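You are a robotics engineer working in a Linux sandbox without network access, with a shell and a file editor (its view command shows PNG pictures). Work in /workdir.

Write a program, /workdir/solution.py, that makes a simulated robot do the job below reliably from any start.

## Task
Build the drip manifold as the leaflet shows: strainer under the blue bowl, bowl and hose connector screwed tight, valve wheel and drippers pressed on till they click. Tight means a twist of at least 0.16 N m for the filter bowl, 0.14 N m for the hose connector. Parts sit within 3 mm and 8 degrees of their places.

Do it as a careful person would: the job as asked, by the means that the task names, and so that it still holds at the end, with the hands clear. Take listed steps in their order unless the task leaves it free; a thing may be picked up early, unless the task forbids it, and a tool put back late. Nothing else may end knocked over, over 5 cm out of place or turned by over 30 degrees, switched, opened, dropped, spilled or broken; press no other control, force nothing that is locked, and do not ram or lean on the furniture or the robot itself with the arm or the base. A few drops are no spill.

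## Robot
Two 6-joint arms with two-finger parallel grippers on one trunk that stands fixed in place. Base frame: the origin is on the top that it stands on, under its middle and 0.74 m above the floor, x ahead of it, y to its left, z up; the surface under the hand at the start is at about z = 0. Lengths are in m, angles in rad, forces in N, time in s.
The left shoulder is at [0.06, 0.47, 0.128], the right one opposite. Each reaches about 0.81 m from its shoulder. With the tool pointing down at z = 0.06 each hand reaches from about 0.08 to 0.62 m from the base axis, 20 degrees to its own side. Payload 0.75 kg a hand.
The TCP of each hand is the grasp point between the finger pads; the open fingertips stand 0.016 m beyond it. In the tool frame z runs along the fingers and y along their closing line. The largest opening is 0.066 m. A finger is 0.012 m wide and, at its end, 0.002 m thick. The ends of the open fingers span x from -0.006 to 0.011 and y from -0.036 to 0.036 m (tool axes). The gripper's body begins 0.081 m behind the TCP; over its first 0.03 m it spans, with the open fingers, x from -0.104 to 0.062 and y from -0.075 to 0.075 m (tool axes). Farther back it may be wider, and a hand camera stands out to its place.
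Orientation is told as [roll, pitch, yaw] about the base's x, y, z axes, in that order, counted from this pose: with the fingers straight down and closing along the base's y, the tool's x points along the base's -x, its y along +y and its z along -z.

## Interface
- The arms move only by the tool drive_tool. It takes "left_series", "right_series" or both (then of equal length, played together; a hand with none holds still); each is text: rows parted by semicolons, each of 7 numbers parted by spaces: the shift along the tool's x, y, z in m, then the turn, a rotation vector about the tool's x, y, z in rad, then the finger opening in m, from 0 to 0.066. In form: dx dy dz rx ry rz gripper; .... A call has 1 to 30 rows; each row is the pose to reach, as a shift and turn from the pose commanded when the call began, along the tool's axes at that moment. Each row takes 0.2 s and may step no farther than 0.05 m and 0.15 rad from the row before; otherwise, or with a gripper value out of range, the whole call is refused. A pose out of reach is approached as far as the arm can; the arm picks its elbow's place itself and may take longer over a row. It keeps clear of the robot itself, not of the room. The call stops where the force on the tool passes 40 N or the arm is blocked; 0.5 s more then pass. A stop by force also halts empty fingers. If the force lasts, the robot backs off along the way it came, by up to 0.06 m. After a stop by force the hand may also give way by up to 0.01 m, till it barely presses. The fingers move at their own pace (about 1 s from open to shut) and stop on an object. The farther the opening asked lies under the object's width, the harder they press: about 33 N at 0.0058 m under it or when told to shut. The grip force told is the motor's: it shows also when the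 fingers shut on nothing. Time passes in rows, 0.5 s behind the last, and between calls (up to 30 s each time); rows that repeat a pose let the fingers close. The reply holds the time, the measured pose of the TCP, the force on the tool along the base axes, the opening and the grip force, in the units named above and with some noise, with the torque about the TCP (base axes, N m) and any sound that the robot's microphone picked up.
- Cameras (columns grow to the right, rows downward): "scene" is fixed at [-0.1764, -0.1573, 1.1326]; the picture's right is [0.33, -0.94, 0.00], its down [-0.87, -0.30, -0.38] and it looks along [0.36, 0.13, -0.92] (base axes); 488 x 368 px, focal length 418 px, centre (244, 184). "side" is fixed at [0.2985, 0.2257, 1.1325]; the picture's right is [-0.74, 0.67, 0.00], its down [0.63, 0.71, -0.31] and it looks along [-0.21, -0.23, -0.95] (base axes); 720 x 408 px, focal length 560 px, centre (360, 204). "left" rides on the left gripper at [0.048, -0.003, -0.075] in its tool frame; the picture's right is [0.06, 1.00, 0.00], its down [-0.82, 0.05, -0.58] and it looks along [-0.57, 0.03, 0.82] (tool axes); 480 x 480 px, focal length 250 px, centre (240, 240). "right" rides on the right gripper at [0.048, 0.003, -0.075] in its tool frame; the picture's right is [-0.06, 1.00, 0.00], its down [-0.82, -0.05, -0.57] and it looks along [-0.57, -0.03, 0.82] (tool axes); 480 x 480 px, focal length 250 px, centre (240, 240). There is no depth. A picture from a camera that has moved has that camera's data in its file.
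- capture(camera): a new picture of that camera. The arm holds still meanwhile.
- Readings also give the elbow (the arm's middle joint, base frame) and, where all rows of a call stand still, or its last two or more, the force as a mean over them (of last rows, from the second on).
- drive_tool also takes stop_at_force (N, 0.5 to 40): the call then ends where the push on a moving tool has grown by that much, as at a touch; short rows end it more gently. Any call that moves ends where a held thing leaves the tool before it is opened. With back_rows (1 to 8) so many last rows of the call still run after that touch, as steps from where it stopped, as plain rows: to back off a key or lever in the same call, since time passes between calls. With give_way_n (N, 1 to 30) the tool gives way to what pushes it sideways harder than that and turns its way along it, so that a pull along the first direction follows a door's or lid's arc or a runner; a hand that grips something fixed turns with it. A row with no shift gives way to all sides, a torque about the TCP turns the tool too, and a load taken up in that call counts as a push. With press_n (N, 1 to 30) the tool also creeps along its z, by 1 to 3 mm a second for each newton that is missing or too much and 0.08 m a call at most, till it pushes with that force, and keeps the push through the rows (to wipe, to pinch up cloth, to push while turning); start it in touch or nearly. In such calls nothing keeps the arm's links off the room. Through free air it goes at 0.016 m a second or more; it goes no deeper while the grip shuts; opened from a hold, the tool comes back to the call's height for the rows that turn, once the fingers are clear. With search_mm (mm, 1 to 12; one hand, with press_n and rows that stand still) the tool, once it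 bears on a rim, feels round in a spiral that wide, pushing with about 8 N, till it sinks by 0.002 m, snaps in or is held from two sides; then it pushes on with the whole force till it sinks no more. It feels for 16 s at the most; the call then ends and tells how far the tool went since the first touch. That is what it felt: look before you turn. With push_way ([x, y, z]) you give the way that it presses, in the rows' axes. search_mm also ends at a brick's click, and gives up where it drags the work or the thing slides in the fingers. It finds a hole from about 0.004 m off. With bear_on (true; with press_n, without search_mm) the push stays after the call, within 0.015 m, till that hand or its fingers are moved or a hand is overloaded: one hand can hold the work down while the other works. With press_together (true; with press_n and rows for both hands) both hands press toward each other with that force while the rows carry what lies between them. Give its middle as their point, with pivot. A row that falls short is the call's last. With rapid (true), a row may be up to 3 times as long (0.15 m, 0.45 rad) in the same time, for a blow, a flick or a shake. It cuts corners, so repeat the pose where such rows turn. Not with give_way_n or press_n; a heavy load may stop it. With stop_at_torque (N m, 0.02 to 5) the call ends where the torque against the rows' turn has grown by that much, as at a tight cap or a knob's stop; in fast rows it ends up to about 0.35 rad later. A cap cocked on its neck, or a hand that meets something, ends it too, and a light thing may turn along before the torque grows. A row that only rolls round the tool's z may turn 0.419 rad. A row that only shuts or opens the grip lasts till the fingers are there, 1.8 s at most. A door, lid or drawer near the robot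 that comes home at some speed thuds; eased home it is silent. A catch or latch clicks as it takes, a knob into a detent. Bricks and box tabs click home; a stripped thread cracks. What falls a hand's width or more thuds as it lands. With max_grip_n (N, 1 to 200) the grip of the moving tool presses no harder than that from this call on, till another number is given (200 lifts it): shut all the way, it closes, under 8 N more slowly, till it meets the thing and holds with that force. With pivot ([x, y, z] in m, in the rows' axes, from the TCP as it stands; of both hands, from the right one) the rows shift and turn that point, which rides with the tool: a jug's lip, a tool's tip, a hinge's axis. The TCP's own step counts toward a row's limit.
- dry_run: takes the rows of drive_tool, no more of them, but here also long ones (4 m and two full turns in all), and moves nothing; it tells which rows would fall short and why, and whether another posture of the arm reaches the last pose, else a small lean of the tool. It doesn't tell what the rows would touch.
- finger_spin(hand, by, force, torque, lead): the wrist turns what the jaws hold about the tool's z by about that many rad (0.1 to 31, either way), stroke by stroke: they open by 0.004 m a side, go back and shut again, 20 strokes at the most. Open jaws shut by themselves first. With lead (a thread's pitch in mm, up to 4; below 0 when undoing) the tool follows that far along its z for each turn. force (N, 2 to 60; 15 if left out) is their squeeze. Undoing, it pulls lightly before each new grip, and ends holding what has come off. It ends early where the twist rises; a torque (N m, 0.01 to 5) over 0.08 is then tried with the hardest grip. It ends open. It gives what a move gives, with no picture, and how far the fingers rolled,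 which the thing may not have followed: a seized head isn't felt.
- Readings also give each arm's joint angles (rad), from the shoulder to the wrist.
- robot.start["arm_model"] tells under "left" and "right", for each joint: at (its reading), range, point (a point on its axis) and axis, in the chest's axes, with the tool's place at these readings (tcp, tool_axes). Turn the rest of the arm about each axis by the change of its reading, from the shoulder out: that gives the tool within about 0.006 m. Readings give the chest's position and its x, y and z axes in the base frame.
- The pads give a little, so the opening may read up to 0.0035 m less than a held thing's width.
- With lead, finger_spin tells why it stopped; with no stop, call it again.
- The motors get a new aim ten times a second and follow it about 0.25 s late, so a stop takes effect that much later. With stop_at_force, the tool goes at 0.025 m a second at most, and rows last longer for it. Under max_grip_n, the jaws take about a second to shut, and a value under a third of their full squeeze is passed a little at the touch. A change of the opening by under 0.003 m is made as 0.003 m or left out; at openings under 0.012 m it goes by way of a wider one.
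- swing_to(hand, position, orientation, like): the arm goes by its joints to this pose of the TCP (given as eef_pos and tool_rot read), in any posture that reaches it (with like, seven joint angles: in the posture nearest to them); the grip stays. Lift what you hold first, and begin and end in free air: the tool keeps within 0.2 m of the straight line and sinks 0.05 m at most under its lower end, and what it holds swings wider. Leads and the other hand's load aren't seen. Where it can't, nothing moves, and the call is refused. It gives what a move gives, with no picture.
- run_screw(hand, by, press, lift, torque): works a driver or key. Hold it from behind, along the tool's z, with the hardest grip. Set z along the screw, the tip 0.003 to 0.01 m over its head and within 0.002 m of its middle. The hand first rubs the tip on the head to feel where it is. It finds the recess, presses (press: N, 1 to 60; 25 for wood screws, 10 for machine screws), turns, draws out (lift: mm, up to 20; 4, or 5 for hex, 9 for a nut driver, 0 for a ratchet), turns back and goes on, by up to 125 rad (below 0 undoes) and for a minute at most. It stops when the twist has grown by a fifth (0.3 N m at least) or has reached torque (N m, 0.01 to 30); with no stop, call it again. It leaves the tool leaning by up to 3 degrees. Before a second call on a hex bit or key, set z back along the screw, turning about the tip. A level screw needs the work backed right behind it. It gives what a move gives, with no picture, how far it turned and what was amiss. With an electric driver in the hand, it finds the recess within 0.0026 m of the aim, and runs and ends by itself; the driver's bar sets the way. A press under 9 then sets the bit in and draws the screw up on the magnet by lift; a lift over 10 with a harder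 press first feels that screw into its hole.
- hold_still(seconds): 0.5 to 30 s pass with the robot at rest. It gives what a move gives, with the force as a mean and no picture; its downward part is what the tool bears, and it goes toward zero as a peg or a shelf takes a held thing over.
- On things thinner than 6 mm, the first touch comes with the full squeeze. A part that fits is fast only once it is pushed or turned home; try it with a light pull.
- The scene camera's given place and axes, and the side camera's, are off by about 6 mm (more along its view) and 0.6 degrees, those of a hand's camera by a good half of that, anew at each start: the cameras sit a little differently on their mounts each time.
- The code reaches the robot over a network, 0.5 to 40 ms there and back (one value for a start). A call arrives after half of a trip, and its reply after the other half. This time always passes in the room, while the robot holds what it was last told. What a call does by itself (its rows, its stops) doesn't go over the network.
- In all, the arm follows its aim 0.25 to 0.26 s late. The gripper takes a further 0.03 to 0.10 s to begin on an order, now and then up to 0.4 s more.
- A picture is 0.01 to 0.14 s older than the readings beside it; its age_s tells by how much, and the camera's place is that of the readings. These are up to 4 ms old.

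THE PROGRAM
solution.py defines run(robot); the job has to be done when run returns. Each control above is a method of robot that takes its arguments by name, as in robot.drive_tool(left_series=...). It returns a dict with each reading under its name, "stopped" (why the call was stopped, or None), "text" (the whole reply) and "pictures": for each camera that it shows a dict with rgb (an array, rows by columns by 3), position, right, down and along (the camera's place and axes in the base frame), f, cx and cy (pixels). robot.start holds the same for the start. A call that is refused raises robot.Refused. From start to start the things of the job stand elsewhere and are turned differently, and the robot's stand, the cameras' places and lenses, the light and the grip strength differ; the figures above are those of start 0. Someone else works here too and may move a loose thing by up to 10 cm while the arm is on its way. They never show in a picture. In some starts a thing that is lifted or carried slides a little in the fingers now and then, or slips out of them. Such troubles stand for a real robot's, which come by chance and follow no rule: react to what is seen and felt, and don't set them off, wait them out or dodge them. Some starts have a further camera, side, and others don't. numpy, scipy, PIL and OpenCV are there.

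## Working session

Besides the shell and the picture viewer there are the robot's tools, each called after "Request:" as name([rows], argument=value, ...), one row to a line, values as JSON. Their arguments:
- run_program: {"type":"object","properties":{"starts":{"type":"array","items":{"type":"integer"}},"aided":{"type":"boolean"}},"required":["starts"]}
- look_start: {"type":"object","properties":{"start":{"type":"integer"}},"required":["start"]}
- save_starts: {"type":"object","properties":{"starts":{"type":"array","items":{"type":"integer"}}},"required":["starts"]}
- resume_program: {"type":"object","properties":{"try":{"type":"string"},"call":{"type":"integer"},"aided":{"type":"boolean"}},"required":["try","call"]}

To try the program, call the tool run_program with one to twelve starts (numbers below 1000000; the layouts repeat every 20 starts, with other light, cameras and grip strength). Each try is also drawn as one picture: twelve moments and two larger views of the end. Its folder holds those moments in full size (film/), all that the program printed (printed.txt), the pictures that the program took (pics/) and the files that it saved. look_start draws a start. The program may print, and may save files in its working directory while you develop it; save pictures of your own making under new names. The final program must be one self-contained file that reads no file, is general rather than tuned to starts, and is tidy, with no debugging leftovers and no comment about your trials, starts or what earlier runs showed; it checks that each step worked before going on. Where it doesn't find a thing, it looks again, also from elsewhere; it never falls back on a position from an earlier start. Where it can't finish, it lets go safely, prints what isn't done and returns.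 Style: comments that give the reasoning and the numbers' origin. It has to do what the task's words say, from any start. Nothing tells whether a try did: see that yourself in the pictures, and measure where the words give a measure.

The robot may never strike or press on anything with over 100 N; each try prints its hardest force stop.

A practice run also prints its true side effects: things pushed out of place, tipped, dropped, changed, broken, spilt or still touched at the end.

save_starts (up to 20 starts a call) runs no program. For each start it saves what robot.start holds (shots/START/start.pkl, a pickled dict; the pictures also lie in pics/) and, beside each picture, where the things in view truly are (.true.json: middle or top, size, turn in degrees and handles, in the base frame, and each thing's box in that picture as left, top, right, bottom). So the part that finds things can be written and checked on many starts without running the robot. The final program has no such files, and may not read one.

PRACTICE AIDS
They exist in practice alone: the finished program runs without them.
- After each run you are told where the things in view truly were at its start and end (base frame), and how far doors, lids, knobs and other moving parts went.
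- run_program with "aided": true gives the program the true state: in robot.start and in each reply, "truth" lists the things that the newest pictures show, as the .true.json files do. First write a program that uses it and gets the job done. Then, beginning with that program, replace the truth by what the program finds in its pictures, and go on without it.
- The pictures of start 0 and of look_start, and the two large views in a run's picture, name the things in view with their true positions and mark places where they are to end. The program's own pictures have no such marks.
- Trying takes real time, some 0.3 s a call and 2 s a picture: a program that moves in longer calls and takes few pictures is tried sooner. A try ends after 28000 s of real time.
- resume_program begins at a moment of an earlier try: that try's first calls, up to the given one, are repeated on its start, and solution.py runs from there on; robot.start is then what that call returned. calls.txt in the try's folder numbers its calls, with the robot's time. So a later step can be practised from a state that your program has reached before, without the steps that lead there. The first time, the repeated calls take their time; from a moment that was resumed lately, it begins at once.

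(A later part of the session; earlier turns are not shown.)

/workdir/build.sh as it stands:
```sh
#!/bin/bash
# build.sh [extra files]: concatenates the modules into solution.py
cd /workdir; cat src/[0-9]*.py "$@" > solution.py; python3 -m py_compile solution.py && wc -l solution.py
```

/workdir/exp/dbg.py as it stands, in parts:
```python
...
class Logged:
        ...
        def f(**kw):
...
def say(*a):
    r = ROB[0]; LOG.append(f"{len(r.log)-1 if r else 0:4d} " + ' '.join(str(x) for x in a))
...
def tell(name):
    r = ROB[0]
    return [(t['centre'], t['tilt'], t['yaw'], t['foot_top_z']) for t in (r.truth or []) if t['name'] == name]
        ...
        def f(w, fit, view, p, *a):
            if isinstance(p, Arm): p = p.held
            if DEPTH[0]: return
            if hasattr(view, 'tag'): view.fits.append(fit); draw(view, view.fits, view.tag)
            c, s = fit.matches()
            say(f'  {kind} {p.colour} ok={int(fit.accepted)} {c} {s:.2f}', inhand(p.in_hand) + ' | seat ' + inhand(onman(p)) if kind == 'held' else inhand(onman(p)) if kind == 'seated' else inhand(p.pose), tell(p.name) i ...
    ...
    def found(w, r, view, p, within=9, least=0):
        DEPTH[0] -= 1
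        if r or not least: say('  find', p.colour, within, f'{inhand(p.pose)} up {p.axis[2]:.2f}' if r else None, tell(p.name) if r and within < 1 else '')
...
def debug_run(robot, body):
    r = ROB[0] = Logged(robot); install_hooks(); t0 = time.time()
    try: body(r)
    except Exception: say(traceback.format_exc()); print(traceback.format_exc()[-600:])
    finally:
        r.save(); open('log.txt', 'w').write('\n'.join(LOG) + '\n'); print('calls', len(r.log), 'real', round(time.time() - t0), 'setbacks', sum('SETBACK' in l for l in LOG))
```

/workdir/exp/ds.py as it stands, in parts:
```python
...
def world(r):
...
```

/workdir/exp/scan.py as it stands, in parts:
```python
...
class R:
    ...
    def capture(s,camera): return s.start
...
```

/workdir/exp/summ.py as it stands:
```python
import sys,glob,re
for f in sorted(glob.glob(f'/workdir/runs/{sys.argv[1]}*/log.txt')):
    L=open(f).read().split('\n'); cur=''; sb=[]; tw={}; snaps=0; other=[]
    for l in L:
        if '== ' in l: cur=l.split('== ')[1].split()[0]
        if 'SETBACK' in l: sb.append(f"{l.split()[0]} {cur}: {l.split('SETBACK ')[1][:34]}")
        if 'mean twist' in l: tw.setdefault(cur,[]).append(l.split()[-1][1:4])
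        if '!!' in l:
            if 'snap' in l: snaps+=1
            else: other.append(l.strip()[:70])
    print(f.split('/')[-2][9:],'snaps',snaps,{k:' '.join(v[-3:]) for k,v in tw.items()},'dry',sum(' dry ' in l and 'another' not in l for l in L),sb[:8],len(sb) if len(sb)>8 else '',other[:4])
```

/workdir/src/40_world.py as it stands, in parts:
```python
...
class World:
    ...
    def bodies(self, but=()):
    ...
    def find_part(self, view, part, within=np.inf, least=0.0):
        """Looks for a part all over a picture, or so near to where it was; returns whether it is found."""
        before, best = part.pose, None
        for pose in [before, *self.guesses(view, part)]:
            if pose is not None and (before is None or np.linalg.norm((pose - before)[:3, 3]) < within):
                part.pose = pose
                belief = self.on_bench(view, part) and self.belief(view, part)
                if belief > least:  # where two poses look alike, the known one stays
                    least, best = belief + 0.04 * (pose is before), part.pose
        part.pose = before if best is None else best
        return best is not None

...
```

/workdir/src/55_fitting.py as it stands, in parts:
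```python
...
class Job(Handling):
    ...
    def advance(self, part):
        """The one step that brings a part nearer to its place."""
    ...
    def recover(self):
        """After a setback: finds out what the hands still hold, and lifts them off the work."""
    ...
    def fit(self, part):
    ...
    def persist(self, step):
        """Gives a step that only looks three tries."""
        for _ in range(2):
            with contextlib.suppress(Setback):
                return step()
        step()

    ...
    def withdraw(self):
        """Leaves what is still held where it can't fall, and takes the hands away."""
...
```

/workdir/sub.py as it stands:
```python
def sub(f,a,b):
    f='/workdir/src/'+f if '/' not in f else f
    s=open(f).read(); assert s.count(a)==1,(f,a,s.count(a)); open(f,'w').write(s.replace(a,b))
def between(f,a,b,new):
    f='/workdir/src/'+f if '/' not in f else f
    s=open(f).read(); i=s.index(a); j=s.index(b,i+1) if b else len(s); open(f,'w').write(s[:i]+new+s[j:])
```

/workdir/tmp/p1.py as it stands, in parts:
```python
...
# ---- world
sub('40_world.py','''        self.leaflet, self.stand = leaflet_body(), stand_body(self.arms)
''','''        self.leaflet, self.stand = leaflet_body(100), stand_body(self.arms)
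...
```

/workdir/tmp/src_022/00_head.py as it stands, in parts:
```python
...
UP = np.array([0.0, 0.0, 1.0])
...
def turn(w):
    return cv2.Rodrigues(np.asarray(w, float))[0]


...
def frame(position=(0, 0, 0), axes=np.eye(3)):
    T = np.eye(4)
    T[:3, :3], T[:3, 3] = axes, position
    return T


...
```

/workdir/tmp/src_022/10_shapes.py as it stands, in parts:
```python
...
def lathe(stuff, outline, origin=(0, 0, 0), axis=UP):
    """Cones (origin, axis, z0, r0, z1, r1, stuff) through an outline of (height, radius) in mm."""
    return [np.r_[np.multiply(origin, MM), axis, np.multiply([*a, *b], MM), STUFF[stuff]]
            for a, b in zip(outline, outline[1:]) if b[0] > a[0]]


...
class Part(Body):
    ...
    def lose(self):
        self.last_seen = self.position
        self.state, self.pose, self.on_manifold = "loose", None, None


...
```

Request:
run_program(starts=[303,7005,7012,7013,8101,8116,8117], aided=true)

```text
start 303: the program ran to its end; ended at 916 s after 662 calls; force stops 0; side effects: none; picture: runs/027_start303/film.png
truly, at the start (base frame, m): drip manifold middle [0.159, -0.134, 0.04], turned -90.0 degrees; strainer middle [0.142, 0.243, 0.037], turned 97.0 degrees; filter bowl middle [0.133, 0.317, 0.041], turned 97.0 degrees; hose connector middle [0.151, 0.168, 0.03], turned 97.0 degrees; valve wheel middle [0.074, 0.119, 0.018], turned 97.0 degrees; red dripper middle [0.05, 0.323, 0.022], turned 97.0 degrees; green dripper middle [0.062, 0.224, 0.022], turned 97.0 degrees; green dripper middle [0.067, 0.174, 0.022], turned 97.0 degrees; red dripper middle [0.056, 0.273, 0.022], turned 97.0 degrees; manifold leaflet middle [0.457, 0.078, 0.133], turned -63.0 degrees; fittings board middle [0.102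, 0.223, 0.005], turned -83.0 degrees
truly, at the end (base frame, m): drip manifold middle [0.159, -0.133, 0.04], turned -90.0 degrees; strainer middle [0.159, -0.043, 0.096], turned -9.0 degrees; filter bowl middle [0.159, -0.043, 0.1], turned 95.0 degrees; hose connector middle [0.159, 0.022, 0.089], turned 101.0 degrees; valve wheel middle [0.159, -0.111, 0.077], turned 83.0 degrees; red dripper middle [0.159, -0.166, 0.077], turned 111.0 degrees; green dripper middle [0.159, -0.246, 0.077], turned 140.0 degrees; green dripper middle [0.159, -0.206, 0.077], turned 141.0 degrees; red dripper middle [0.158, -0.286, 0.077], turned 69.0 degrees; fittings board middle [0.102, 0.223, 0.005], turned -83.0 degrees; manifold leaflet middle [0.457, 0.078, 0.133], turned -63.0 degrees; scrap tray middle [0.305, -0.678, 0.013], turned -84.0 degrees
The manifold is built.
calls 651 real 1524 setbacks 1

start 7005: the program ran to its end; ended at 922 s after 672 calls; force stops 0; side effects: none; picture: runs/027_start7005/film.png
truly, at the start (base frame, m): drip manifold middle [0.152, -0.145, 0.04], turned -92.0 degrees; strainer middle [0.106, 0.239, 0.037], turned 94.0 degrees; filter bowl middle [0.101, 0.313, 0.041], turned 94.0 degrees; hose connector middle [0.112, 0.164, 0.03], turned 94.0 degrees; valve wheel middle [0.033, 0.118, 0.018], turned 94.0 degrees; red dripper middle [0.018, 0.323, 0.022], turned 94.0 degrees; green dripper middle [0.025, 0.223, 0.022], turned 94.0 degrees; green dripper middle [0.029, 0.173, 0.022], turned 94.0 degrees; red dripper middle [0.022, 0.273, 0.022], turned 94.0 degrees; scrap tray middle [0.27, -0.684, 0.013], turned -86.0 degrees; fittings board middle [0.066, 0.221, 0.005], turned -86.0 degrees; manifold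 leaflet middle [0.376, 0.006, 0.133], turned -71.0 degrees
truly, at the end (base frame, m): drip manifold middle [0.152, -0.144, 0.04], turned -92.0 degrees; strainer middle [0.156, -0.053, 0.096], turned -28.0 degrees; filter bowl middle [0.156, -0.054, 0.1], turned 100.0 degrees; hose connector middle [0.158, 0.011, 0.089], turned 49.0 degrees; valve wheel middle [0.153, -0.122, 0.077], turned 48.0 degrees; red dripper middle [0.151, -0.177, 0.077], turned 149.0 degrees; green dripper middle [0.147, -0.257, 0.077], turned 91.0 degrees; green dripper middle [0.149, -0.217, 0.077], turned 82.0 degrees; red dripper middle [0.146, -0.296, 0.077], turned 135.0 degrees; fittings board middle [0.066, 0.221, 0.005], turned -86.0 degrees; manifold leaflet middle [0.376, 0.006, 0.133], turned -71.0 degrees; scrap tray middle [0.27, -0.684, 0.013], turned -86.0 degrees
The manifold is built.
calls 658 real 1559 setbacks 0

start 7012: the program ran to its end; ended at 932 s after 667 calls; force stops 0; side effects: none; picture: runs/027_start7012/film.png
truly, at the start (base frame, m): drip manifold middle [0.138, 0.165, 0.04], turned 98.0 degrees; strainer middle [0.096, -0.222, 0.037], turned -89.0 degrees; filter bowl middle [0.098, -0.297, 0.041], turned -89.0 degrees; hose connector middle [0.095, -0.147, 0.03], turned -89.0 degrees; valve wheel middle [0.176, -0.105, 0.018], turned -89.0 degrees; red dripper middle [0.18, -0.31, 0.022], turned -89.0 degrees; green dripper middle [0.178, -0.21, 0.022], turned -89.0 degrees; green dripper middle [0.177, -0.16, 0.022], turned -89.0 degrees; red dripper middle [0.179, -0.26, 0.022], turned -89.0 degrees
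truly, at the end (base frame, m): drip manifold middle [0.137, 0.165, 0.04], turned 98.0 degrees; strainer middle [0.149, 0.076, 0.096], turned -139.0 degrees; filter bowl middle [0.149, 0.075, 0.1], turned 167.0 degrees; hose connector middle [0.157, 0.011, 0.089], turned -91.0 degrees; valve wheel middle [0.14, 0.143, 0.077], turned -97.0 degrees; red dripper middle [0.133, 0.197, 0.077], turned -111.0 degrees; green dripper middle [0.127, 0.237, 0.077], turned -94.0 degrees; green dripper middle [0.122, 0.277, 0.077], turned -112.0 degrees; red dripper middle [0.117, 0.316, 0.077], turned -97.0 degrees; fittings board middle [0.138, -0.206, 0.005], turned 91.0 degrees
truly, parts that move: slit tray blank front left corner tab turns from 90 (shut) to 0 (open) degrees: 0 at the start, 0 to 0 on the way, 0 at the end; slit tray blank left end wall turns from 90 (shut) to 0 (open) degrees: 0 at the start, 0 to 0 on the way, 0 at the end; slit tray blank front side wall turns from 90 (shut) to 0 (open) degrees: 0 at the start, 0 to 0 on the way, 0 at the end; slit tray blank front right corner tab turns from 90 (shut) to 0 (open) degrees: 0 at the start, 0 to 0 on the way, 0 at the end; slit tray blank right end wall turns from 90 (shut) to 0 (open) degrees: 0 at the start, 0 to 0 on the way, 0 at the end
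The manifold is built.
calls 655 real 1543 setbacks 0

start 7013: the program ran to its end; ended at 911 s after 680 calls; force stops 0; side effects: none; picture: runs/027_start7013/film.png
truly, at the start (base frame, m): drip manifold middle [0.187, -0.156, 0.04], turned -93.0 degrees; strainer middle [0.187, 0.231, 0.037], turned 84.0 degrees; filter bowl middle [0.196, 0.306, 0.041], turned 84.0 degrees; hose connector middle [0.179, 0.157, 0.03], turned 84.0 degrees; valve wheel middle [0.093, 0.126, 0.018], turned 84.0 degrees; red dripper middle [0.116, 0.33, 0.022], turned 84.0 degrees; green dripper middle [0.105, 0.231, 0.022], turned 84.0 degrees; green dripper middle [0.099, 0.181, 0.022], turned 84.0 degrees; red dripper middle [0.11, 0.28, 0.022], turned 84.0 degrees; manifold leaflet middle [0.472, -0.052, 0.133], turned -81.0 degrees; fittings board middle [0.144, 0.221, 0.005], turned -96.0 degrees
truly, at the end (base frame, m): drip manifold middle [0.186, -0.155, 0.04], turned -93.0 degrees; strainer middle [0.192, -0.066, 0.096], turned 52.0 degrees; filter bowl middle [0.191, -0.066, 0.1], turned 15.0 degrees; hose connector middle [0.195, -0.001, 0.089], turned 82.0 degrees; valve wheel middle [0.188, -0.133, 0.077], turned 65.0 degrees; red dripper middle [0.178, -0.308, 0.077], turned 127.0 degrees; green dripper middle [0.183, -0.228, 0.077], turned 34.0 degrees; green dripper middle [0.18, -0.268, 0.077], turned 35.0 degrees; red dripper middle [0.185, -0.188, 0.077], turned 36.0 degrees; fittings board middle [0.144, 0.221, 0.005], turned -96.0 degrees; manifold leaflet middle [0.472, -0.052, 0.133], turned -81.0 degrees
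truly, parts that move: slit tray blank right end wall turns from 90 (shut) to 0 (open) degrees: 0 at the start, 0 to 0 on the way, 0 at the end
The manifold is built.
calls 668 real 1499 setbacks 0

start 8101: the program ran to its end; ended at 1024 s after 719 calls; force stops 0; side effects: none; picture: runs/027_start8101/film.png
truly, at the start (base frame, m): drip manifold middle [0.146, -0.149, 0.04], turned -89.0 degrees; strainer middle [0.095, 0.235, 0.037], turned 89.0 degrees; filter bowl middle [0.097, 0.31, 0.041], turned 89.0 degrees; hose connector middle [0.094, 0.16, 0.03], turned 89.0 degrees; valve wheel middle [0.011, 0.121, 0.018], turned 89.0 degrees; red dripper middle [0.015, 0.326, 0.022], turned 89.0 degrees; green dripper middle [0.013, 0.226, 0.022], turned 89.0 degrees; green dripper middle [0.012, 0.176, 0.022], turned 89.0 degrees; red dripper middle [0.014, 0.276, 0.022], turned 89.0 degrees; scrap tray middle [0.296, -0.68, 0.013], turned -85.0 degrees
truly, at the end (base frame, m): drip manifold middle [0.147, -0.148, 0.04], turned -89.0 degrees; strainer middle [0.144, -0.058, 0.096], turned 74.0 degrees; filter bowl middle [0.145, -0.058, 0.1], turned 75.0 degrees; hose connector middle [0.143, 0.007, 0.089], turned 62.0 degrees; valve wheel middle [0.146, -0.126, 0.077], turned 30.0 degrees; red dripper middle [0.15, -0.301, 0.077], turned 151.0 degrees; green dripper middle [0.149, -0.261, 0.077], turned 76.0 degrees; green dripper middle [0.148, -0.221, 0.077], turned 92.0 degrees; red dripper middle [0.147, -0.181, 0.077], turned 151.0 degrees; fittings board middle [0.053, 0.221, 0.005], turned -91.0 degrees; manifold leaflet middle [0.342, 0.018, 0.133], turned -88.0 degrees; scrap tray middle [0.296, -0.68, 0.013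], turned -85.0 degrees
truly, parts that move: slit tray blank left end wall turns from 90 (shut) to 0 (open) degrees: 0 at the start, 0 to 0 on the way, 0 at the end
The manifold is built.
calls 704 real 1636 setbacks 1

start 8116: the program ran to its end; ended at 945 s after 661 calls; force stops 0; side effects: none; picture: runs/027_start8116/film.png
truly, at the start (base frame, m): drip manifold middle [0.145, 0.169, 0.04], turned 86.0 degrees; strainer middle [0.062, -0.209, 0.037], turned -96.0 degrees; filter bowl middle [0.054, -0.283, 0.041], turned -96.0 degrees; hose connector middle [0.069, -0.134, 0.03], turned -96.0 degrees; valve wheel middle [0.155, -0.102, 0.018], turned -96.0 degrees; red dripper middle [0.135, -0.306, 0.022], turned -96.0 degrees; green dripper middle [0.144, -0.207, 0.022], turned -96.0 degrees; green dripper middle [0.149, -0.157, 0.022], turned -96.0 degrees; red dripper middle [0.14, -0.257, 0.022], turned -96.0 degrees
truly, at the end (base frame, m): drip manifold middle [0.145, 0.169, 0.04], turned 86.0 degrees; strainer middle [0.138, 0.079, 0.096], turned -130.0 degrees; filter bowl middle [0.138, 0.079, 0.1], turned 139.0 degrees; hose connector middle [0.133, 0.015, 0.089], turned -103.0 degrees; valve wheel middle [0.143, 0.147, 0.077], turned -100.0 degrees; red dripper middle [0.147, 0.202, 0.077], turned -100.0 degrees; green dripper middle [0.15, 0.242, 0.077], turned -96.0 degrees; green dripper middle [0.153, 0.282, 0.077], turned -93.0 degrees; red dripper middle [0.156, 0.322, 0.077], turned -38.0 degrees; fittings board middle [0.105, -0.198, 0.005], turned 84.0 degrees
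The manifold is built.
calls 648 real 1506 setbacks 1

start 8117: the program ran to its end; ended at 929 s after 668 calls; force stops 0; side effects: none; picture: runs/027_start8117/film.png
truly, at the start (base frame, m): drip manifold middle [0.152, -0.148, 0.04], turned -93.0 degrees; strainer middle [0.175, 0.248, 0.037], turned 90.0 degrees; filter bowl middle [0.175, 0.323, 0.041], turned 90.0 degrees; hose connector middle [0.174, 0.173, 0.03], turned 90.0 degrees; valve wheel middle [0.092, 0.133, 0.018], turned 90.0 degrees; red dripper middle [0.093, 0.338, 0.022], turned 90.0 degrees; green dripper middle [0.093, 0.238, 0.022], turned 90.0 degrees; green dripper middle [0.092, 0.188, 0.022], turned 90.0 degrees; red dripper middle [0.093, 0.288, 0.022], turned 90.0 degrees; manifold leaflet middle [0.382, -0.087, 0.133], turned -87.0 degrees; fittings board middle [0.133, 0.233, 0.005], turned -90.0 degrees
truly, at the end (base frame, m): drip manifold middle [0.152, -0.148, 0.04], turned -93.0 degrees; strainer middle [0.157, -0.058, 0.096], turned 40.0 degrees; filter bowl middle [0.157, -0.058, 0.1], turned 109.0 degrees; hose connector middle [0.16, 0.007, 0.089], turned 93.0 degrees; valve wheel middle [0.153, -0.126, 0.077], turned 71.0 degrees; red dripper middle [0.143, -0.3, 0.077], turned 55.0 degrees; green dripper middle [0.148, -0.22, 0.077], turned 71.0 degrees; green dripper middle [0.145, -0.26, 0.077], turned 71.0 degrees; red dripper middle [0.15, -0.181, 0.077], turned 58.0 degrees; fittings board middle [0.133, 0.233, 0.005], turned -90.0 degrees; manifold leaflet middle [0.382, -0.087, 0.133], turned -87.0 degrees; scrap tray middle [0.267, -0.685, 0.013], turned -90.0 degrees
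The manifold is built.
calls 655 real 1479 setbacks 0
```

```bash
cd /workdir && python3 exp/summ.py 027 | cut -c1-260 | head -40; echo; grep -h '!!' runs/02[017]_*/log.txt | sed 's/^ *[0-9]* *!! //; s/[0-9.]\+/N/g' | sort | uniq -c | sort -rn | cut -c1-200 | head; grep -c "leant" runs/02[0147]_*/log.txt | grep -v ":0"; grep SETBACK runs/027_*/log.txt | cut -c1-150
```

```text
303 snaps 5 {'filter': '.13 .22 .29', 'hose': '.22 .22 .29'} dry 0 ['560 red: it is not where it was']  []
7005 snaps 5 {'filter': '.19 .23 .27', 'hose': '.17 .18 .24'} dry 0 []  []
7012 snaps 5 {'filter': '.21 .23 .29', 'hose': '.16 .16 .23'} dry 0 []  []
7013 snaps 5 {'filter': '.19 .21 .26', 'hose': '.22 .23 .33'} dry 0 []  []
8101 snaps 5 {'filter': '.24 .25 .28', 'hose': '.18 .21 .24'} dry 0 ['491 green: it has missed its seat']  []
8116 snaps 5 {'filter': '.23 .25 .31', 'hose': '.22 .22 .25'} dry 0 ['423 green: it is not where it was']  []
8117 snaps 5 {'filter': '.23 .25 .30', 'hose': '.20 .23 .26'} dry 0 []  []

    155 heard: snap
runs/027_start303/log.txt: 560   ** SETBACK it is not where it was
runs/027_start8101/log.txt: 491   ** SETBACK it has missed its seat
runs/027_start8116/log.txt: 423   ** SETBACK it is not where it was
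```

```bash
cd /workdir && for d in runs/024_start{303,317,441}; do echo $d; grep "held white" $d/log.txt | sed 's/^ *\([0-9]*\).*\], \([0-9]*\), .*/\1:\2/' | tr '\n' ' '; echo; done; ./build.sh; awk 'length>120' solution.py | wc -l; python3 -m pyflakes solution.py 2>&1 | head; diff tmp/solution_final_022.py solution.py | grep '^>' | wc -l; grep -n -i "truth\|pickle\|open(\|debug\|start [0-9]" solution.py
```

```text
runs/024_start303
155:1 157:1 161:1 
runs/024_start317
143:1 145:1 149:1 
runs/024_start441
145:0 147:0 151:1 
2164 solution.py
0
python3.13: No module named pyflakes
101
```

```bash
cd /workdir && cat > exp/e13.py <<'E'
def body(r):
    j = Job(r); j.persist(j.survey); p = j.world.parts[3]
    old = ends_swapped; FLIP = frame(p.height * UP, turn((np.pi, 0, 0)))
    def inv(view, part):
        q = copy.copy(part); q.pose = part.pose @ FLIP; return old(view, q)
    G = World.bodies.__globals__; G['ends_swapped'] = inv
    p.pose = p.pose @ FLIP
    for n in range(16):
        try: j.advance(p)
        except Setback: j.recover()
        if p.state == 'loose' and p.pose is not None and p.upright and n > 2: break
    print('turned over after', n + 1, tell(p.name)); say('#### TURNED')
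    G['ends_swapped'] = old
    try: j.MOST_STEPS = 22; j.fit(p); print('ok', tell(p.name))
    except Setback as e: print('FAILED', e, tell(p.name))
    j.withdraw(); r.capture(camera='scene')
def run(robot): debug_run(robot, body)
E
./build.sh exp/dbg.py exp/e13.py
```

```text
2282 solution.py
```

Request:
run_program(starts=[300,310,441], aided=true)

```text
start 300: the program ran to its end; ended at 193 s after 130 calls; force stops 0; side effects: none; picture: runs/028_start300/film.png
truly, at the start (base frame, m): drip manifold middle [0.16, -0.173, 0.04], turned -98.0 degrees; strainer middle [0.146, 0.213, 0.037], turned 86.0 degrees; filter bowl middle [0.151, 0.287, 0.041], turned 86.0 degrees; hose connector middle [0.14, 0.138, 0.03], turned 86.0 degrees; valve wheel middle [0.056, 0.104, 0.018], turned 86.0 degrees; red dripper middle [0.071, 0.308, 0.022], turned 86.0 degrees; green dripper middle [0.063, 0.209, 0.022], turned 86.0 degrees; green dripper middle [0.06, 0.159, 0.022], turned 86.0 degrees; red dripper middle [0.067, 0.259, 0.022], turned 86.0 degrees; manifold leaflet middle [0.469, -0.148, 0.133], turned -95.0 degrees; scrap tray middle [0.23, -0.717, 0.013], turned -89.0 degrees; fittings board middle [0.103, 0.201, 0.005], turned -94.0 degrees
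truly, at the end (base frame, m): drip manifold middle [0.16, -0.173, 0.04], turned -98.0 degrees; strainer middle [0.146, 0.213, 0.037], turned 86.0 degrees; filter bowl middle [0.151, 0.287, 0.041], turned 86.0 degrees; hose connector middle [0.14, 0.138, 0.03], turned 86.0 degrees; valve wheel middle [0.163, -0.151, 0.077], turned -133.0 degrees; red dripper middle [0.071, 0.308, 0.022], turned 86.0 degrees; green dripper middle [0.063, 0.209, 0.022], turned 86.0 degrees; green dripper middle [0.152, 0.175, 0.022], turned 84.0 degrees; red dripper middle [0.067, 0.259, 0.022], turned 86.0 degrees; manifold leaflet middle [0.469, -0.148, 0.133], turned -95.0 degrees; fittings board middle [0.103, 0.201, 0.005], turned -94.0 degrees
turned over after 5 [([0.056, 0.104, 0.018], 0, 86.0, [0.009, 0.027])]
ok [([0.163, -0.151, 0.077], 0, -133.0, [0.068, 0.086])]
calls 131 real 265 setbacks 3

start 310: the program ran to its end; ended at 184 s after 110 calls; force stops 0; side effects: none; picture: runs/028_start310/film.png
truly, at the start (base frame, m): drip manifold middle [0.175, 0.139, 0.04], turned 89.0 degrees; strainer middle [0.101, -0.251, 0.037], turned -92.0 degrees; filter bowl middle [0.099, -0.326, 0.041], turned -92.0 degrees; hose connector middle [0.104, -0.176, 0.03], turned -92.0 degrees; valve wheel middle [0.187, -0.139, 0.018], turned -92.0 degrees; red dripper middle [0.18, -0.344, 0.022], turned -92.0 degrees; green dripper middle [0.184, -0.244, 0.022], turned -92.0 degrees; green dripper middle [0.185, -0.194, 0.022], turned -92.0 degrees; red dripper middle [0.182, -0.294, 0.022], turned -92.0 degrees; fittings board middle [0.144, -0.237, 0.005], turned 88.0 degrees
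truly, at the end (base frame, m): drip manifold middle [0.175, 0.139, 0.04], turned 89.0 degrees; strainer middle [0.101, -0.251, 0.037], turned -92.0 degrees; filter bowl middle [0.099, -0.326, 0.041], turned -92.0 degrees; hose connector middle [0.104, -0.176, 0.03], turned -92.0 degrees; valve wheel middle [0.174, 0.117, 0.077], turned -125.0 degrees; red dripper middle [0.18, -0.344, 0.022], turned -92.0 degrees; green dripper middle [0.184, -0.244, 0.022], turned -92.0 degrees; green dripper middle [0.185, -0.194, 0.022], turned -92.0 degrees; red dripper middle [0.182, -0.294, 0.022], turned -92.0 degrees; fittings board middle [0.144, -0.237, 0.005], turned 88.0 degrees
turned over after 5 [([0.187, -0.139, 0.018], 0, -92.0, [0.009, 0.027])]
ok [([0.174, 0.117, 0.077], 0, -125.0, [0.068, 0.086])]
calls 111 real 234 setbacks 3

start 441: the program ran to its end; ended at 407 s after 229 calls; force stops 0; side effects: none; picture: runs/028_start441/film.png
truly, at the start (base frame, m): drip manifold middle [0.146, -0.149, 0.04], turned -89.0 degrees; strainer middle [0.095, 0.235, 0.037], turned 89.0 degrees; filter bowl middle [0.097, 0.31, 0.041], turned 89.0 degrees; hose connector middle [0.094, 0.16, 0.03], turned 89.0 degrees; valve wheel middle [0.011, 0.121, 0.018], turned 89.0 degrees; red dripper middle [0.015, 0.326, 0.022], turned 89.0 degrees; green dripper middle [0.013, 0.226, 0.022], turned 89.0 degrees; green dripper middle [0.012, 0.176, 0.022], turned 89.0 degrees; red dripper middle [0.014, 0.276, 0.022], turned 89.0 degrees; manifold leaflet middle [0.342, 0.018, 0.133], turned -88.0 degrees; fittings board middle [0.053, 0.221, 0.005], turned -91.0 degrees
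truly, at the end (base frame, m): drip manifold middle [0.146, -0.149, 0.04], turned -89.0 degrees; strainer middle [0.094, 0.235, 0.037], turned 88.0 degrees; filter bowl middle [0.096, 0.31, 0.041], turned 88.0 degrees; hose connector middle [0.092, 0.16, 0.03], turned 88.0 degrees; valve wheel middle [0.146, -0.127, 0.077], turned 110.0 degrees; red dripper middle [0.015, 0.328, 0.022], turned 88.0 degrees; green dripper middle [0.012, 0.228, 0.022], turned 88.0 degrees; green dripper middle [0.01, 0.178, 0.022], turned 88.0 degrees; red dripper middle [0.013, 0.278, 0.022], turned 88.0 degrees; fittings board middle [0.052, 0.222, 0.005], turned -92.0 degrees; manifold leaflet middle [0.342, 0.018, 0.133], turned -88.0 degrees; scrap tray middle [0.296, -0.681, 0.013], turned -85.0 degrees
turned over after 16 [([0.038, 0.122, 0.025], 90, -105.0, [0.006, 0.044])]
ok [([0.146, -0.127, 0.077], 0, 110.0, [0.068, 0.086])]
calls 230 real 546 setbacks 21
```

```bash
cd /workdir && for d in 300 441; do echo $d; awk '/== valve/{f=1} f' runs/028_start$d/log.txt | grep "white\|SETBACK\|go \|TURNED\|gripped\|!!" | sed 's/\[0\.00.*//' | cut -c1-150 | head -$([ $d = 300 ] && echo 16 || echo 70); done
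```

```text
300
  17   go l [ 54.4 109.2  74.9] yaw -75 lean -46
  18   resting white ok=1 58 0.54 foot [ 55.2 107.5  27. ] axis [ 0. -0.] 
  18   find white 0.07 foot [ 55.2 107.3  26.8] axis [ 0. -0.] up -1.00 [([0.056, 0.104, 0.018], 0, 86.0, 
  20   resting white ok=0 49 0.57 foot [ 55.2 107.3  26.8] axis [ 0. -0.] 
  20   find white 0.07 None 
  20   find white 9 None 
  20   ** SETBACK it is not where it was
  24   go l [ 84.  249.7 290.3] yaw -88 lean 23
  25   find white 9 foot [55.4 98.7  9. ] axis [0. 0.] up 1.00 
  27   go l [280.5 361.8 300.1] yaw -35 lean 0
  30   go r [ 53.8 101.   72.9] yaw -255 lean 0
  31   resting white ok=1 73 0.80 foot [ 56.1 104.   27. ] axis [ 0. -0.] 
  31   find white 0.018000000000000002 foot [ 56.1 104.   26.9] axis [ 0. -0.] up -1.00 [([0.056, 0.104, 0.018], 0, 86.0, 
  31   ** SETBACK it does not lie as it seemed
  34   go r [ 279.6 -358.2  303.1] yaw 35 lean -1
  36   go l [ 54.3 110.3  76. ] yaw -76 lean -46
441
  15   go l [  9.6 129.4  78.3] yaw -75 lean -46
  16   resting white ok=1 74 0.68 foot [ 12.2 126.4  26.9] axis [ 0. -0.] 
  16   find white 0.018000000000000002 foot [ 12.2 126.3  26.8] axis [ 0. -0.] up -1.00 [([0.011, 0.121, 0.018], 0, 89.0, 
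  18   resting white ok=1 65 0.73 foot [ 12.3 127.3  26.7] axis [ 0. -0.] 
  18   find white 0.07 foot [ 12.3 127.3  26.7] axis [ 0. -0.] up -1.00 [([0.011, 0.121, 0.018], 0, 89.0, 
  22   gripped foot [-2.7  0.   9.2] axis [41.  0.]
  25   go l [ 24.1 128.2 119.1] yaw -195 lean 43
  26   held white ok=1 62 0.97 foot [-2.7  0.   9.2] axis [41.3 -0. ] | seat foot [-252.7 -113.3   41.3] axis [16. 55.] [([0.036, 0.122, 0.107], 89, -
  31   resting white ok=1 99 0.91 foot [ 30.3 126.3  24.8] axis [ 55.2 -15.3] 
  31   find white 0.018000000000000002 foot [ 30.3 126.3  24.8] axis [ 55.2 -15.3] up -0.01 [([0.038, 0.122, 0.025], 90, -105.0, 
  34   go l [ 46.5 119.3  79.3] yaw -16 lean 26
  35   resting white ok=1 84 0.86 foot [ 30.4 126.5  24.5] axis [ 55.2 -15.2] 
  35   find white 0.018000000000000002 foot [ 47.1 121.9  24.6] axis [-55.2  15.3] up 0.01 [([0.038, 0.122, 0.025], 90, -105.0, 
  35   ** SETBACK it does not lie as it seemed
  39   go l [ 30.8 124.4  78.7] yaw -15 lean -40
  40   resting white ok=1 90 0.91 foot [ 31.5 125.8  24.3] axis [ 55.4 -14.7] 
  40   find white 0.018000000000000002 foot [ 31.5 125.8  24.6] axis [ 55.4 -14.5] up -0.01 [([0.038, 0.122, 0.025], 90, -105.0, 
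  40   ** SETBACK it does not lie as it seemed
  44   go l [ 46.3 120.7  78.2] yaw -15 lean 26
  45   resting white ok=1 85 0.87 foot [ 30.5 126.5  24.2] axis [ 55.2 -15.1] 
  45   find white 0.018000000000000002 foot [ 47.1 121.9  24.6] axis [-55.2  15.2] up 0.02 [([0.038, 0.122, 0.025], 90, -105.0, 
  45   ** SETBACK it does not lie as it seemed
  49   go l [ 30.  125.3  78.3] yaw -15 lean -40
  50   resting white ok=1 91 0.92 foot [ 31.5 125.8  24.4] axis [ 55.4 -14.7] 
  50   find white 0.018000000000000002 foot [ 31.6 125.7  24.6] axis [ 55.5 -14.3] up -0.01 [([0.038, 0.122, 0.025], 90, -105.0, 
  50   ** SETBACK it does not lie as it seemed
  54   go l [ 46.7 119.5  78.6] yaw -15 lean 26
  55   resting white ok=1 88 0.88 foot [ 30.4 126.4  24.3] axis [ 55.4 -14.7] 
  55   find white 0.018000000000000002 foot [ 47.2 121.9  24.6] axis [-55.2  15.2] up 0.01 [([0.038, 0.122, 0.025], 90, -105.0, 
  55   ** SETBACK it does not lie as it seemed
  59   go l [ 31.7 124.5  80. ] yaw -16 lean -40
  60   resting white ok=1 87 0.88 foot [ 31.5 125.8  24.3] axis [ 55.3 -14.8] 
  60   find white 0.018000000000000002 foot [ 31.6 125.8  24.6] axis [ 55.3 -14.8] up -0.02 [([0.038, 0.122, 0.025], 90, -105.0, 
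  60   ** SETBACK it does not lie as it seemed
  64   go l [ 47.4 120.7  78.2] yaw -15 lean 26
  65   resting white ok=1 86 0.88 foot [ 30.4 126.5  24.3] axis [ 55.3 -15.1] 
  65   find white 0.018000000000000002 foot [ 47.2 121.9  24.6] axis [-55.3  15.1] up 0.01 [([0.038, 0.122, 0.025], 90, -105.0, 
  65   ** SETBACK it does not lie as it seemed
  69   go l [ 31.4 127.3  79.3] yaw -16 lean -40
  70   resting white ok=1 93 0.94 foot [ 31.4 125.9  24.4] axis [ 55.3 -15. ] 
  70   find white 0.018000000000000002 foot [ 31.5 125.9  24.7] axis [ 55.4 -14.6] up -0.02 [([0.038, 0.122, 0.025], 90, -105.0, 
  70   ** SETBACK it does not lie as it seemed
  74   go l [ 47.1 119.4  78.2] yaw -15 lean 26
  75   resting white ok=1 85 0.87 foot [ 30.4 126.5  24.3] axis [ 55.3 -15. ] 
  75   find white 0.018000000000000002 foot [ 47.1 121.9  24.6] axis [-55.2  15.2] up 0.01 [([0.038, 0.122, 0.025], 90, -105.0, 
  75   ** SETBACK it does not lie as it seemed
  79   go l [ 29.9 125.3  79.6] yaw -15 lean -40
  80   resting white ok=1 91 0.90 foot [ 31.4 125.8  24.5] axis [ 55.5 -14.3] 
  80   find white 0.018000000000000002 foot [ 31.5 125.7  24.7] axis [ 55.6 -14. ] up -0.01 [([0.038, 0.122, 0.025], 90, -105.0, 
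  80   ** SETBACK it does not lie as it seemed
  84   go l [ 46.4 119.3  79.4] yaw -14 lean 26
  85   resting white ok=1 84 0.88 foot [ 30.4 126.6  24.3] axis [ 55.3 -15. ] 
  85   find white 0.018000000000000002 foot [ 47.2 122.   24.7] axis [-55.3  15. ] up 0.00 [([0.038, 0.122, 0.025], 90, -105.0, 
  85   ** SETBACK it does not lie as it seemed
  89   go l [ 30.3 125.6  80.4] yaw -15 lean -40
  90   resting white ok=1 91 0.92 foot [ 31.6 126.   24.3] axis [ 55.3 -14.9] 
  90   find white 0.018000000000000002 foot [ 31.7 125.9  24.7] axis [ 55.4 -14.6] up -0.02 [([0.038, 0.122, 0.025], 90, -105.0, 
  90   ** SETBACK it does not lie as it seemed
  94   go l [ 47.6 121.2  78.9] yaw -15 lean 26
  95   resting white ok=1 86 0.90 foot [ 30.5 126.6  24.3] axis [ 55.2 -15.3] 
  95   find white 0.018000000000000002 foot [ 47.1 122.   24.6] axis [-55.3  15.1] up 0.01 [([0.038, 0.122, 0.025], 90, -105.0, 
  95   ** SETBACK it does not lie as it seemed
  99   go l [ 29.4 125.9  80.6] yaw -16 lean -40
 100   resting white ok=1 91 0.91 foot [ 31.6 125.7  24.4] axis [ 55.3 -14.8] 
 100   find white 0.018000000000000002 foot [ 31.7 125.6  24.7] axis [ 55.4 -14.4] up -0.02 [([0.038, 0.122, 0.025], 90, -105.0, 
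 100   ** SETBACK it does not lie as it seemed
 101 #### TURNED
 104   go l [ 46.4 122.   79.6] yaw -15 lean 26
 105   resting white ok=1 87 0.87 foot [ 30.4 126.5  24.2] axis [ 55.3 -15. ] 
 105   find white 0.018000000000000002 foot [ 47.  122.   24.6] axis [-55.3  15. ] up 0.02 [([0.038, 0.122, 0.025], 90, -105.0, 
```

```bash
cd /workdir && python3 - <<'E'
from sub import *
sub('40_world.py','''        """Looks for a part all over a picture, or so near to where it was; returns whether it is found."""
        before, best = part.pose, None
''','''        """Looks for a part all over a picture, or so near to where it was; returns whether it is found.
        Where two poses look alike, as the two ends of a lying wheel or strainer do, the known one stays."""
        before, best = part.pose, None
        ends_alike = part.colour in ("white", "yellow") and before is not None and abs(before[2, 2]) < 0.3
''')
sub('40_world.py','''                if belief > least:  # where two poses look alike, the known one stays
                    least, best = belief + 0.04 * (pose is before), part.pose
''','''                if belief > least:
                    least, best = belief + (0.2 if ends_alike else 0.04) * (pose is before), part.pose
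''')
sub('exp/e13.py','    p.pose = p.pose @ FLIP\n','    p.pose = p.pose @ FLIP; cones = p.cones; p.cones = np.array(lathe("white", [(0, 13.5), (2.8, 15.7), (18, 15.6)]))\n')
sub('exp/e13.py',"    G['ends_swapped'] = old\n","    G['ends_swapped'] = old; p.cones = cones; p.lose()\n")
E
./build.sh exp/dbg.py exp/e13.py
```

```text
2284 solution.py
```

Request:
run_program(starts=[300,310,441], aided=true)

```text
start 300: the program ran to its end; ended at 148 s after 91 calls; force stops 0; side effects: none; picture: runs/029_start300/film.png
truly, at the start (base frame, m): drip manifold middle [0.16, -0.173, 0.04], turned -98.0 degrees; strainer middle [0.146, 0.213, 0.037], turned 86.0 degrees; filter bowl middle [0.151, 0.287, 0.041], turned 86.0 degrees; hose connector middle [0.14, 0.138, 0.03], turned 86.0 degrees; valve wheel middle [0.056, 0.104, 0.018], turned 86.0 degrees; red dripper middle [0.071, 0.308, 0.022], turned 86.0 degrees; green dripper middle [0.063, 0.209, 0.022], turned 86.0 degrees; green dripper middle [0.06, 0.159, 0.022], turned 86.0 degrees; red dripper middle [0.067, 0.259, 0.022], turned 86.0 degrees; manifold leaflet middle [0.469, -0.148, 0.133], turned -95.0 degrees; scrap tray middle [0.23, -0.717, 0.013], turned -89.0 degrees; fittings board middle [0.103, 0.201, 0.005], turned -94.0 degrees
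truly, at the end (base frame, m): drip manifold middle [0.16, -0.173, 0.04], turned -98.0 degrees; strainer middle [0.146, 0.213, 0.037], turned 86.0 degrees; filter bowl middle [0.151, 0.287, 0.041], turned 86.0 degrees; hose connector middle [0.14, 0.138, 0.03], turned 86.0 degrees; valve wheel middle [0.163, -0.151, 0.077], turned 48.0 degrees; red dripper middle [0.071, 0.308, 0.022], turned 86.0 degrees; green dripper middle [0.063, 0.209, 0.022], turned 86.0 degrees; green dripper middle [0.06, 0.159, 0.022], turned 86.0 degrees; red dripper middle [0.067, 0.259, 0.022], turned 86.0 degrees; manifold leaflet middle [0.469, -0.148, 0.133], turned -95.0 degrees; fittings board middle [0.103, 0.201, 0.005], turned -94.0 degrees
turned over after 5 [([0.056, 0.104, 0.018], 0, 86.0, [0.009, 0.027])]
ok [([0.163, -0.151, 0.077], 0, 48.0, [0.068, 0.086])]
calls 92 real 200 setbacks 3

start 310: the program ran to its end; ended at 220 s after 128 calls; force stops 0; side effects: none; picture: runs/029_start310/film.png
truly, at the start (base frame, m): drip manifold middle [0.175, 0.139, 0.04], turned 89.0 degrees; strainer middle [0.101, -0.251, 0.037], turned -92.0 degrees; filter bowl middle [0.099, -0.326, 0.041], turned -92.0 degrees; hose connector middle [0.104, -0.176, 0.03], turned -92.0 degrees; valve wheel middle [0.187, -0.139, 0.018], turned -92.0 degrees; red dripper middle [0.18, -0.344, 0.022], turned -92.0 degrees; green dripper middle [0.184, -0.244, 0.022], turned -92.0 degrees; green dripper middle [0.185, -0.194, 0.022], turned -92.0 degrees; red dripper middle [0.182, -0.294, 0.022], turned -92.0 degrees; fittings board middle [0.144, -0.237, 0.005], turned 88.0 degrees
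truly, at the end (base frame, m): drip manifold middle [0.175, 0.139, 0.04], turned 89.0 degrees; strainer middle [0.101, -0.251, 0.037], turned -92.0 degrees; filter bowl middle [0.099, -0.326, 0.041], turned -92.0 degrees; hose connector middle [0.104, -0.176, 0.03], turned -92.0 degrees; valve wheel middle [0.174, 0.117, 0.077], turned -103.0 degrees; red dripper middle [0.18, -0.344, 0.022], turned -92.0 degrees; green dripper middle [0.184, -0.244, 0.022], turned -92.0 degrees; green dripper middle [0.185, -0.194, 0.022], turned -92.0 degrees; red dripper middle [0.182, -0.294, 0.022], turned -92.0 degrees; fittings board middle [0.144, -0.237, 0.005], turned 88.0 degrees
turned over after 7 [([0.272, 0.007, 0.009], 0, -87.0, [0.0, 0.018])]
ok [([0.174, 0.117, 0.077], 0, -103.0, [0.068, 0.086])]
calls 129 real 321 setbacks 2

start 441: the program ran to its end; ended at 278 s after 167 calls; force stops 0; side effects: none; picture: runs/029_start441/film.png
truly, at the start (base frame, m): drip manifold middle [0.146, -0.149, 0.04], turned -89.0 degrees; strainer middle [0.095, 0.235, 0.037], turned 89.0 degrees; filter bowl middle [0.097, 0.31, 0.041], turned 89.0 degrees; hose connector middle [0.094, 0.16, 0.03], turned 89.0 degrees; valve wheel middle [0.011, 0.121, 0.018], turned 89.0 degrees; red dripper middle [0.015, 0.326, 0.022], turned 89.0 degrees; green dripper middle [0.013, 0.226, 0.022], turned 89.0 degrees; green dripper middle [0.012, 0.176, 0.022], turned 89.0 degrees; red dripper middle [0.014, 0.276, 0.022], turned 89.0 degrees; manifold leaflet middle [0.342, 0.018, 0.133], turned -88.0 degrees; fittings board middle [0.053, 0.221, 0.005], turned -91.0 degrees
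truly, at the end (base frame, m): drip manifold middle [0.146, -0.149, 0.04], turned -89.0 degrees; strainer middle [0.095, 0.235, 0.037], turned 89.0 degrees; filter bowl middle [0.097, 0.31, 0.041], turned 89.0 degrees; hose connector middle [0.094, 0.16, 0.03], turned 89.0 degrees; valve wheel middle [0.146, -0.127, 0.077], turned 37.0 degrees; red dripper middle [0.015, 0.326, 0.022], turned 89.0 degrees; green dripper middle [0.013, 0.226, 0.022], turned 89.0 degrees; green dripper middle [0.012, 0.176, 0.022], turned 89.0 degrees; red dripper middle [0.014, 0.276, 0.022], turned 89.0 degrees; fittings board middle [0.053, 0.221, 0.005], turned -91.0 degrees; manifold leaflet middle [0.342, 0.018, 0.133], turned -88.0 degrees; scrap tray middle [0.296, -0.681, 0.013], turned -85.0 degrees
turned over after 4 [([0.166, 0.065, 0.009], 180, 115.0, [0.0, 0.018])]
ok [([0.146, -0.127, 0.077], 0, 37.0, [0.068, 0.086])]
calls 168 real 395 setbacks 3
```

```bash
cd /workdir && for d in 300 310; do echo $d; awk '/== valve/{f=1} /TURNED/{f=0} f' runs/029_start$d/log.txt | grep "white\|SETBACK\|go \|TURNED\|gripped\|!!" | sed 's/\[0\.00.*//' | cut -c1-140 | head -24; done; grep SETBACK runs/029_start441/log.txt; python3 - <<'E'
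import cv2,glob,numpy as np
fs=[f for f in sorted(glob.glob('runs/029_start300/d*.jpg')) if 16<int(f[-8:-4])][:2]+[f for f in sorted(glob.glob('runs/029_start310/d*.jpg')) if 24<int(f[-8:-4])][:6]
print([f[-8:-4] for f in fs])
T=[cv2.resize(cv2.imread(f)[100:760,150:810],(330,330)) for f in fs]
cv2.imwrite('view/a.png',np.vstack([np.hstack(T[:4]),np.hstack(T[4:])]))
E
```

```text
300
  14   go l [ 55.6 106.2  75.7] yaw -75 lean -46
  15   resting white ok=1 60 0.74 foot [ 56.7 106.5  26.9] axis [ 0. -0.] 
  15   find white 0.07 foot [ 56.7 106.6  26.9] axis [ 0. -0.] up -1.00 [([0.056, 0.104, 0.018], 0, 86.0, 
  17   resting white ok=0 42 0.58 foot [ 56.7 106.6  26.9] axis [ 0. -0.] 
  17   find white 0.07 None 
  17   find white 9 None 
  17   ** SETBACK it is not where it was
  21   go l [ 76.9 249.5 290.5] yaw -89 lean 23
  22   find white 9 foot [55.8 98.8  9. ] axis [0. 0.] up 1.00 
  24   go l [279.7 359.5 299.9] yaw -35 lean 0
  27   go r [ 54.8 100.5  73.2] yaw -255 lean -0
  28   resting white ok=1 88 1.00 foot [ 56.6 103.5  27. ] axis [ 0. -0.] 
  28   find white 0.018000000000000002 foot [ 56.6 103.5  27. ] axis [ 0. -0.] up -1.00 [([0.056, 0.104, 0.018], 0, 86.0, 
  28   ** SETBACK it does not lie as it seemed
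  31   go r [ 279.2 -360.2  302.9] yaw 35 lean -1
  33   go l [ 51.3 110.1  75.3] yaw -75 lean -46
  34   resting white ok=1 62 0.78 foot [ 55.9 105.9  26.9] axis [ 0. -0.] 
  34   find white 0.07 foot [ 55.9 106.   26.9] axis [ 0. -0.] up -1.00 [([0.056, 0.104, 0.018], 0, 86.0, 
  36   resting white ok=0 45 0.62 foot [ 55.9 106.   26.9] axis [ 0. -0.] 
  36   find white 0.07 None 
  36   find white 9 None 
  36   ** SETBACK it is not where it was
  40   go l [300.1 199.  238.5] yaw -183 lean -1
  41   find white 9 foot [ 44.  100.3   9.1] axis [0. 0.] up 1.00 
310
  28   go r [ 183.5 -146.8   75.5] yaw -255 lean -46
  29   resting white ok=1 94 0.89 foot [ 183.2 -139.7   26.9] axis [ 0. -0.] 
  29   find white 0.018000000000000002 foot [ 183.2 -139.9   26.9] axis [ 0. -0.] up -1.00 [([0.187, -0.139, 0.018], 0, -92.0, 
  31   resting white ok=1 59 0.81 foot [ 183.3 -140.1   26.9] axis [ 0. -0.] 
  31   find white 0.07 foot [ 183.4 -140.4   26.9] axis [ 0. -0.] up -1.00 [([0.187, -0.139, 0.018], 0, -92.0, 
  34   gripped foot [-1.5  0.   8.4] axis [41.  0.]
  38   go r [259.8 -98.  106.7] yaw 30 lean 44
  39   held white ok=1 63 0.84 foot [-1.5 -0.   8.6] axis [41.4  0. ] | seat foot [-214.4  -89.3   29.6] axis [-29.8  48.9] [([0.251, -0.104
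  44   resting white ok=1 107 0.99 foot [ 255.9 -100.9   15.6] axis [-49.4 -28.9] 
  44   find white 0.018000000000000002 foot [ 255.9 -100.9   15.6] axis [-49.4 -28.9] up 0.01 [([0.251, -0.105, 0.016], 90, 120.0, [-0.003, 
  48   go r [ 238.2 -107.9   67.5] yaw 31 lean -46
  49   resting white ok=1 84 0.84 foot [ 256.8 -101.5   15.7] axis [-50.7 -26.7] 
  49   find white 0.07 None 
  49   find white 9 None 
  49   ** SETBACK it is not where it was
  52   go r [ 252.  -251.   290.7] yaw 88 lean 24
  53   find white 9 foot [ 239.9 -110.3   15.5] axis [50.  27.9] up 0.02 
  55   go r [ 255.5 -100.3   67.7] yaw 29 lean 40
  56   resting white ok=1 103 0.96 foot [ 240.  -110.    15.6] axis [49.6 28.8] 
  56   find white 0.018000000000000002 foot [ 240.  -110.    15.7] axis [49.6 28.8] up 0.00 [([0.251, -0.105, 0.016], 90, 120.0, [-0.003, 0.
  58   resting white ok=1 92 0.84 foot [ 240.  -110.2   15.5] axis [49.5 28.9] 
  58   find white 0.018000000000000002 foot [ 240.  -110.2   15.5] axis [49.5 28.9] up 0.02 [([0.251, -0.105, 0.016], 90, 120.0, [-0.003, 0.
  64   gripped foot [ 9.1  0.  17.4] axis [-43.3  -0. ]
  69   go r [272.1  -2.5 104.7] yaw -255 lean -49
  60   ** SETBACK it does not lie as it seemed
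  67   ** SETBACK it is not where it was
  77   ** SETBACK it does not lie as it seemed
['0017', '0022', '0026', '0029', '0031', '0039', '0044', '0049']
```

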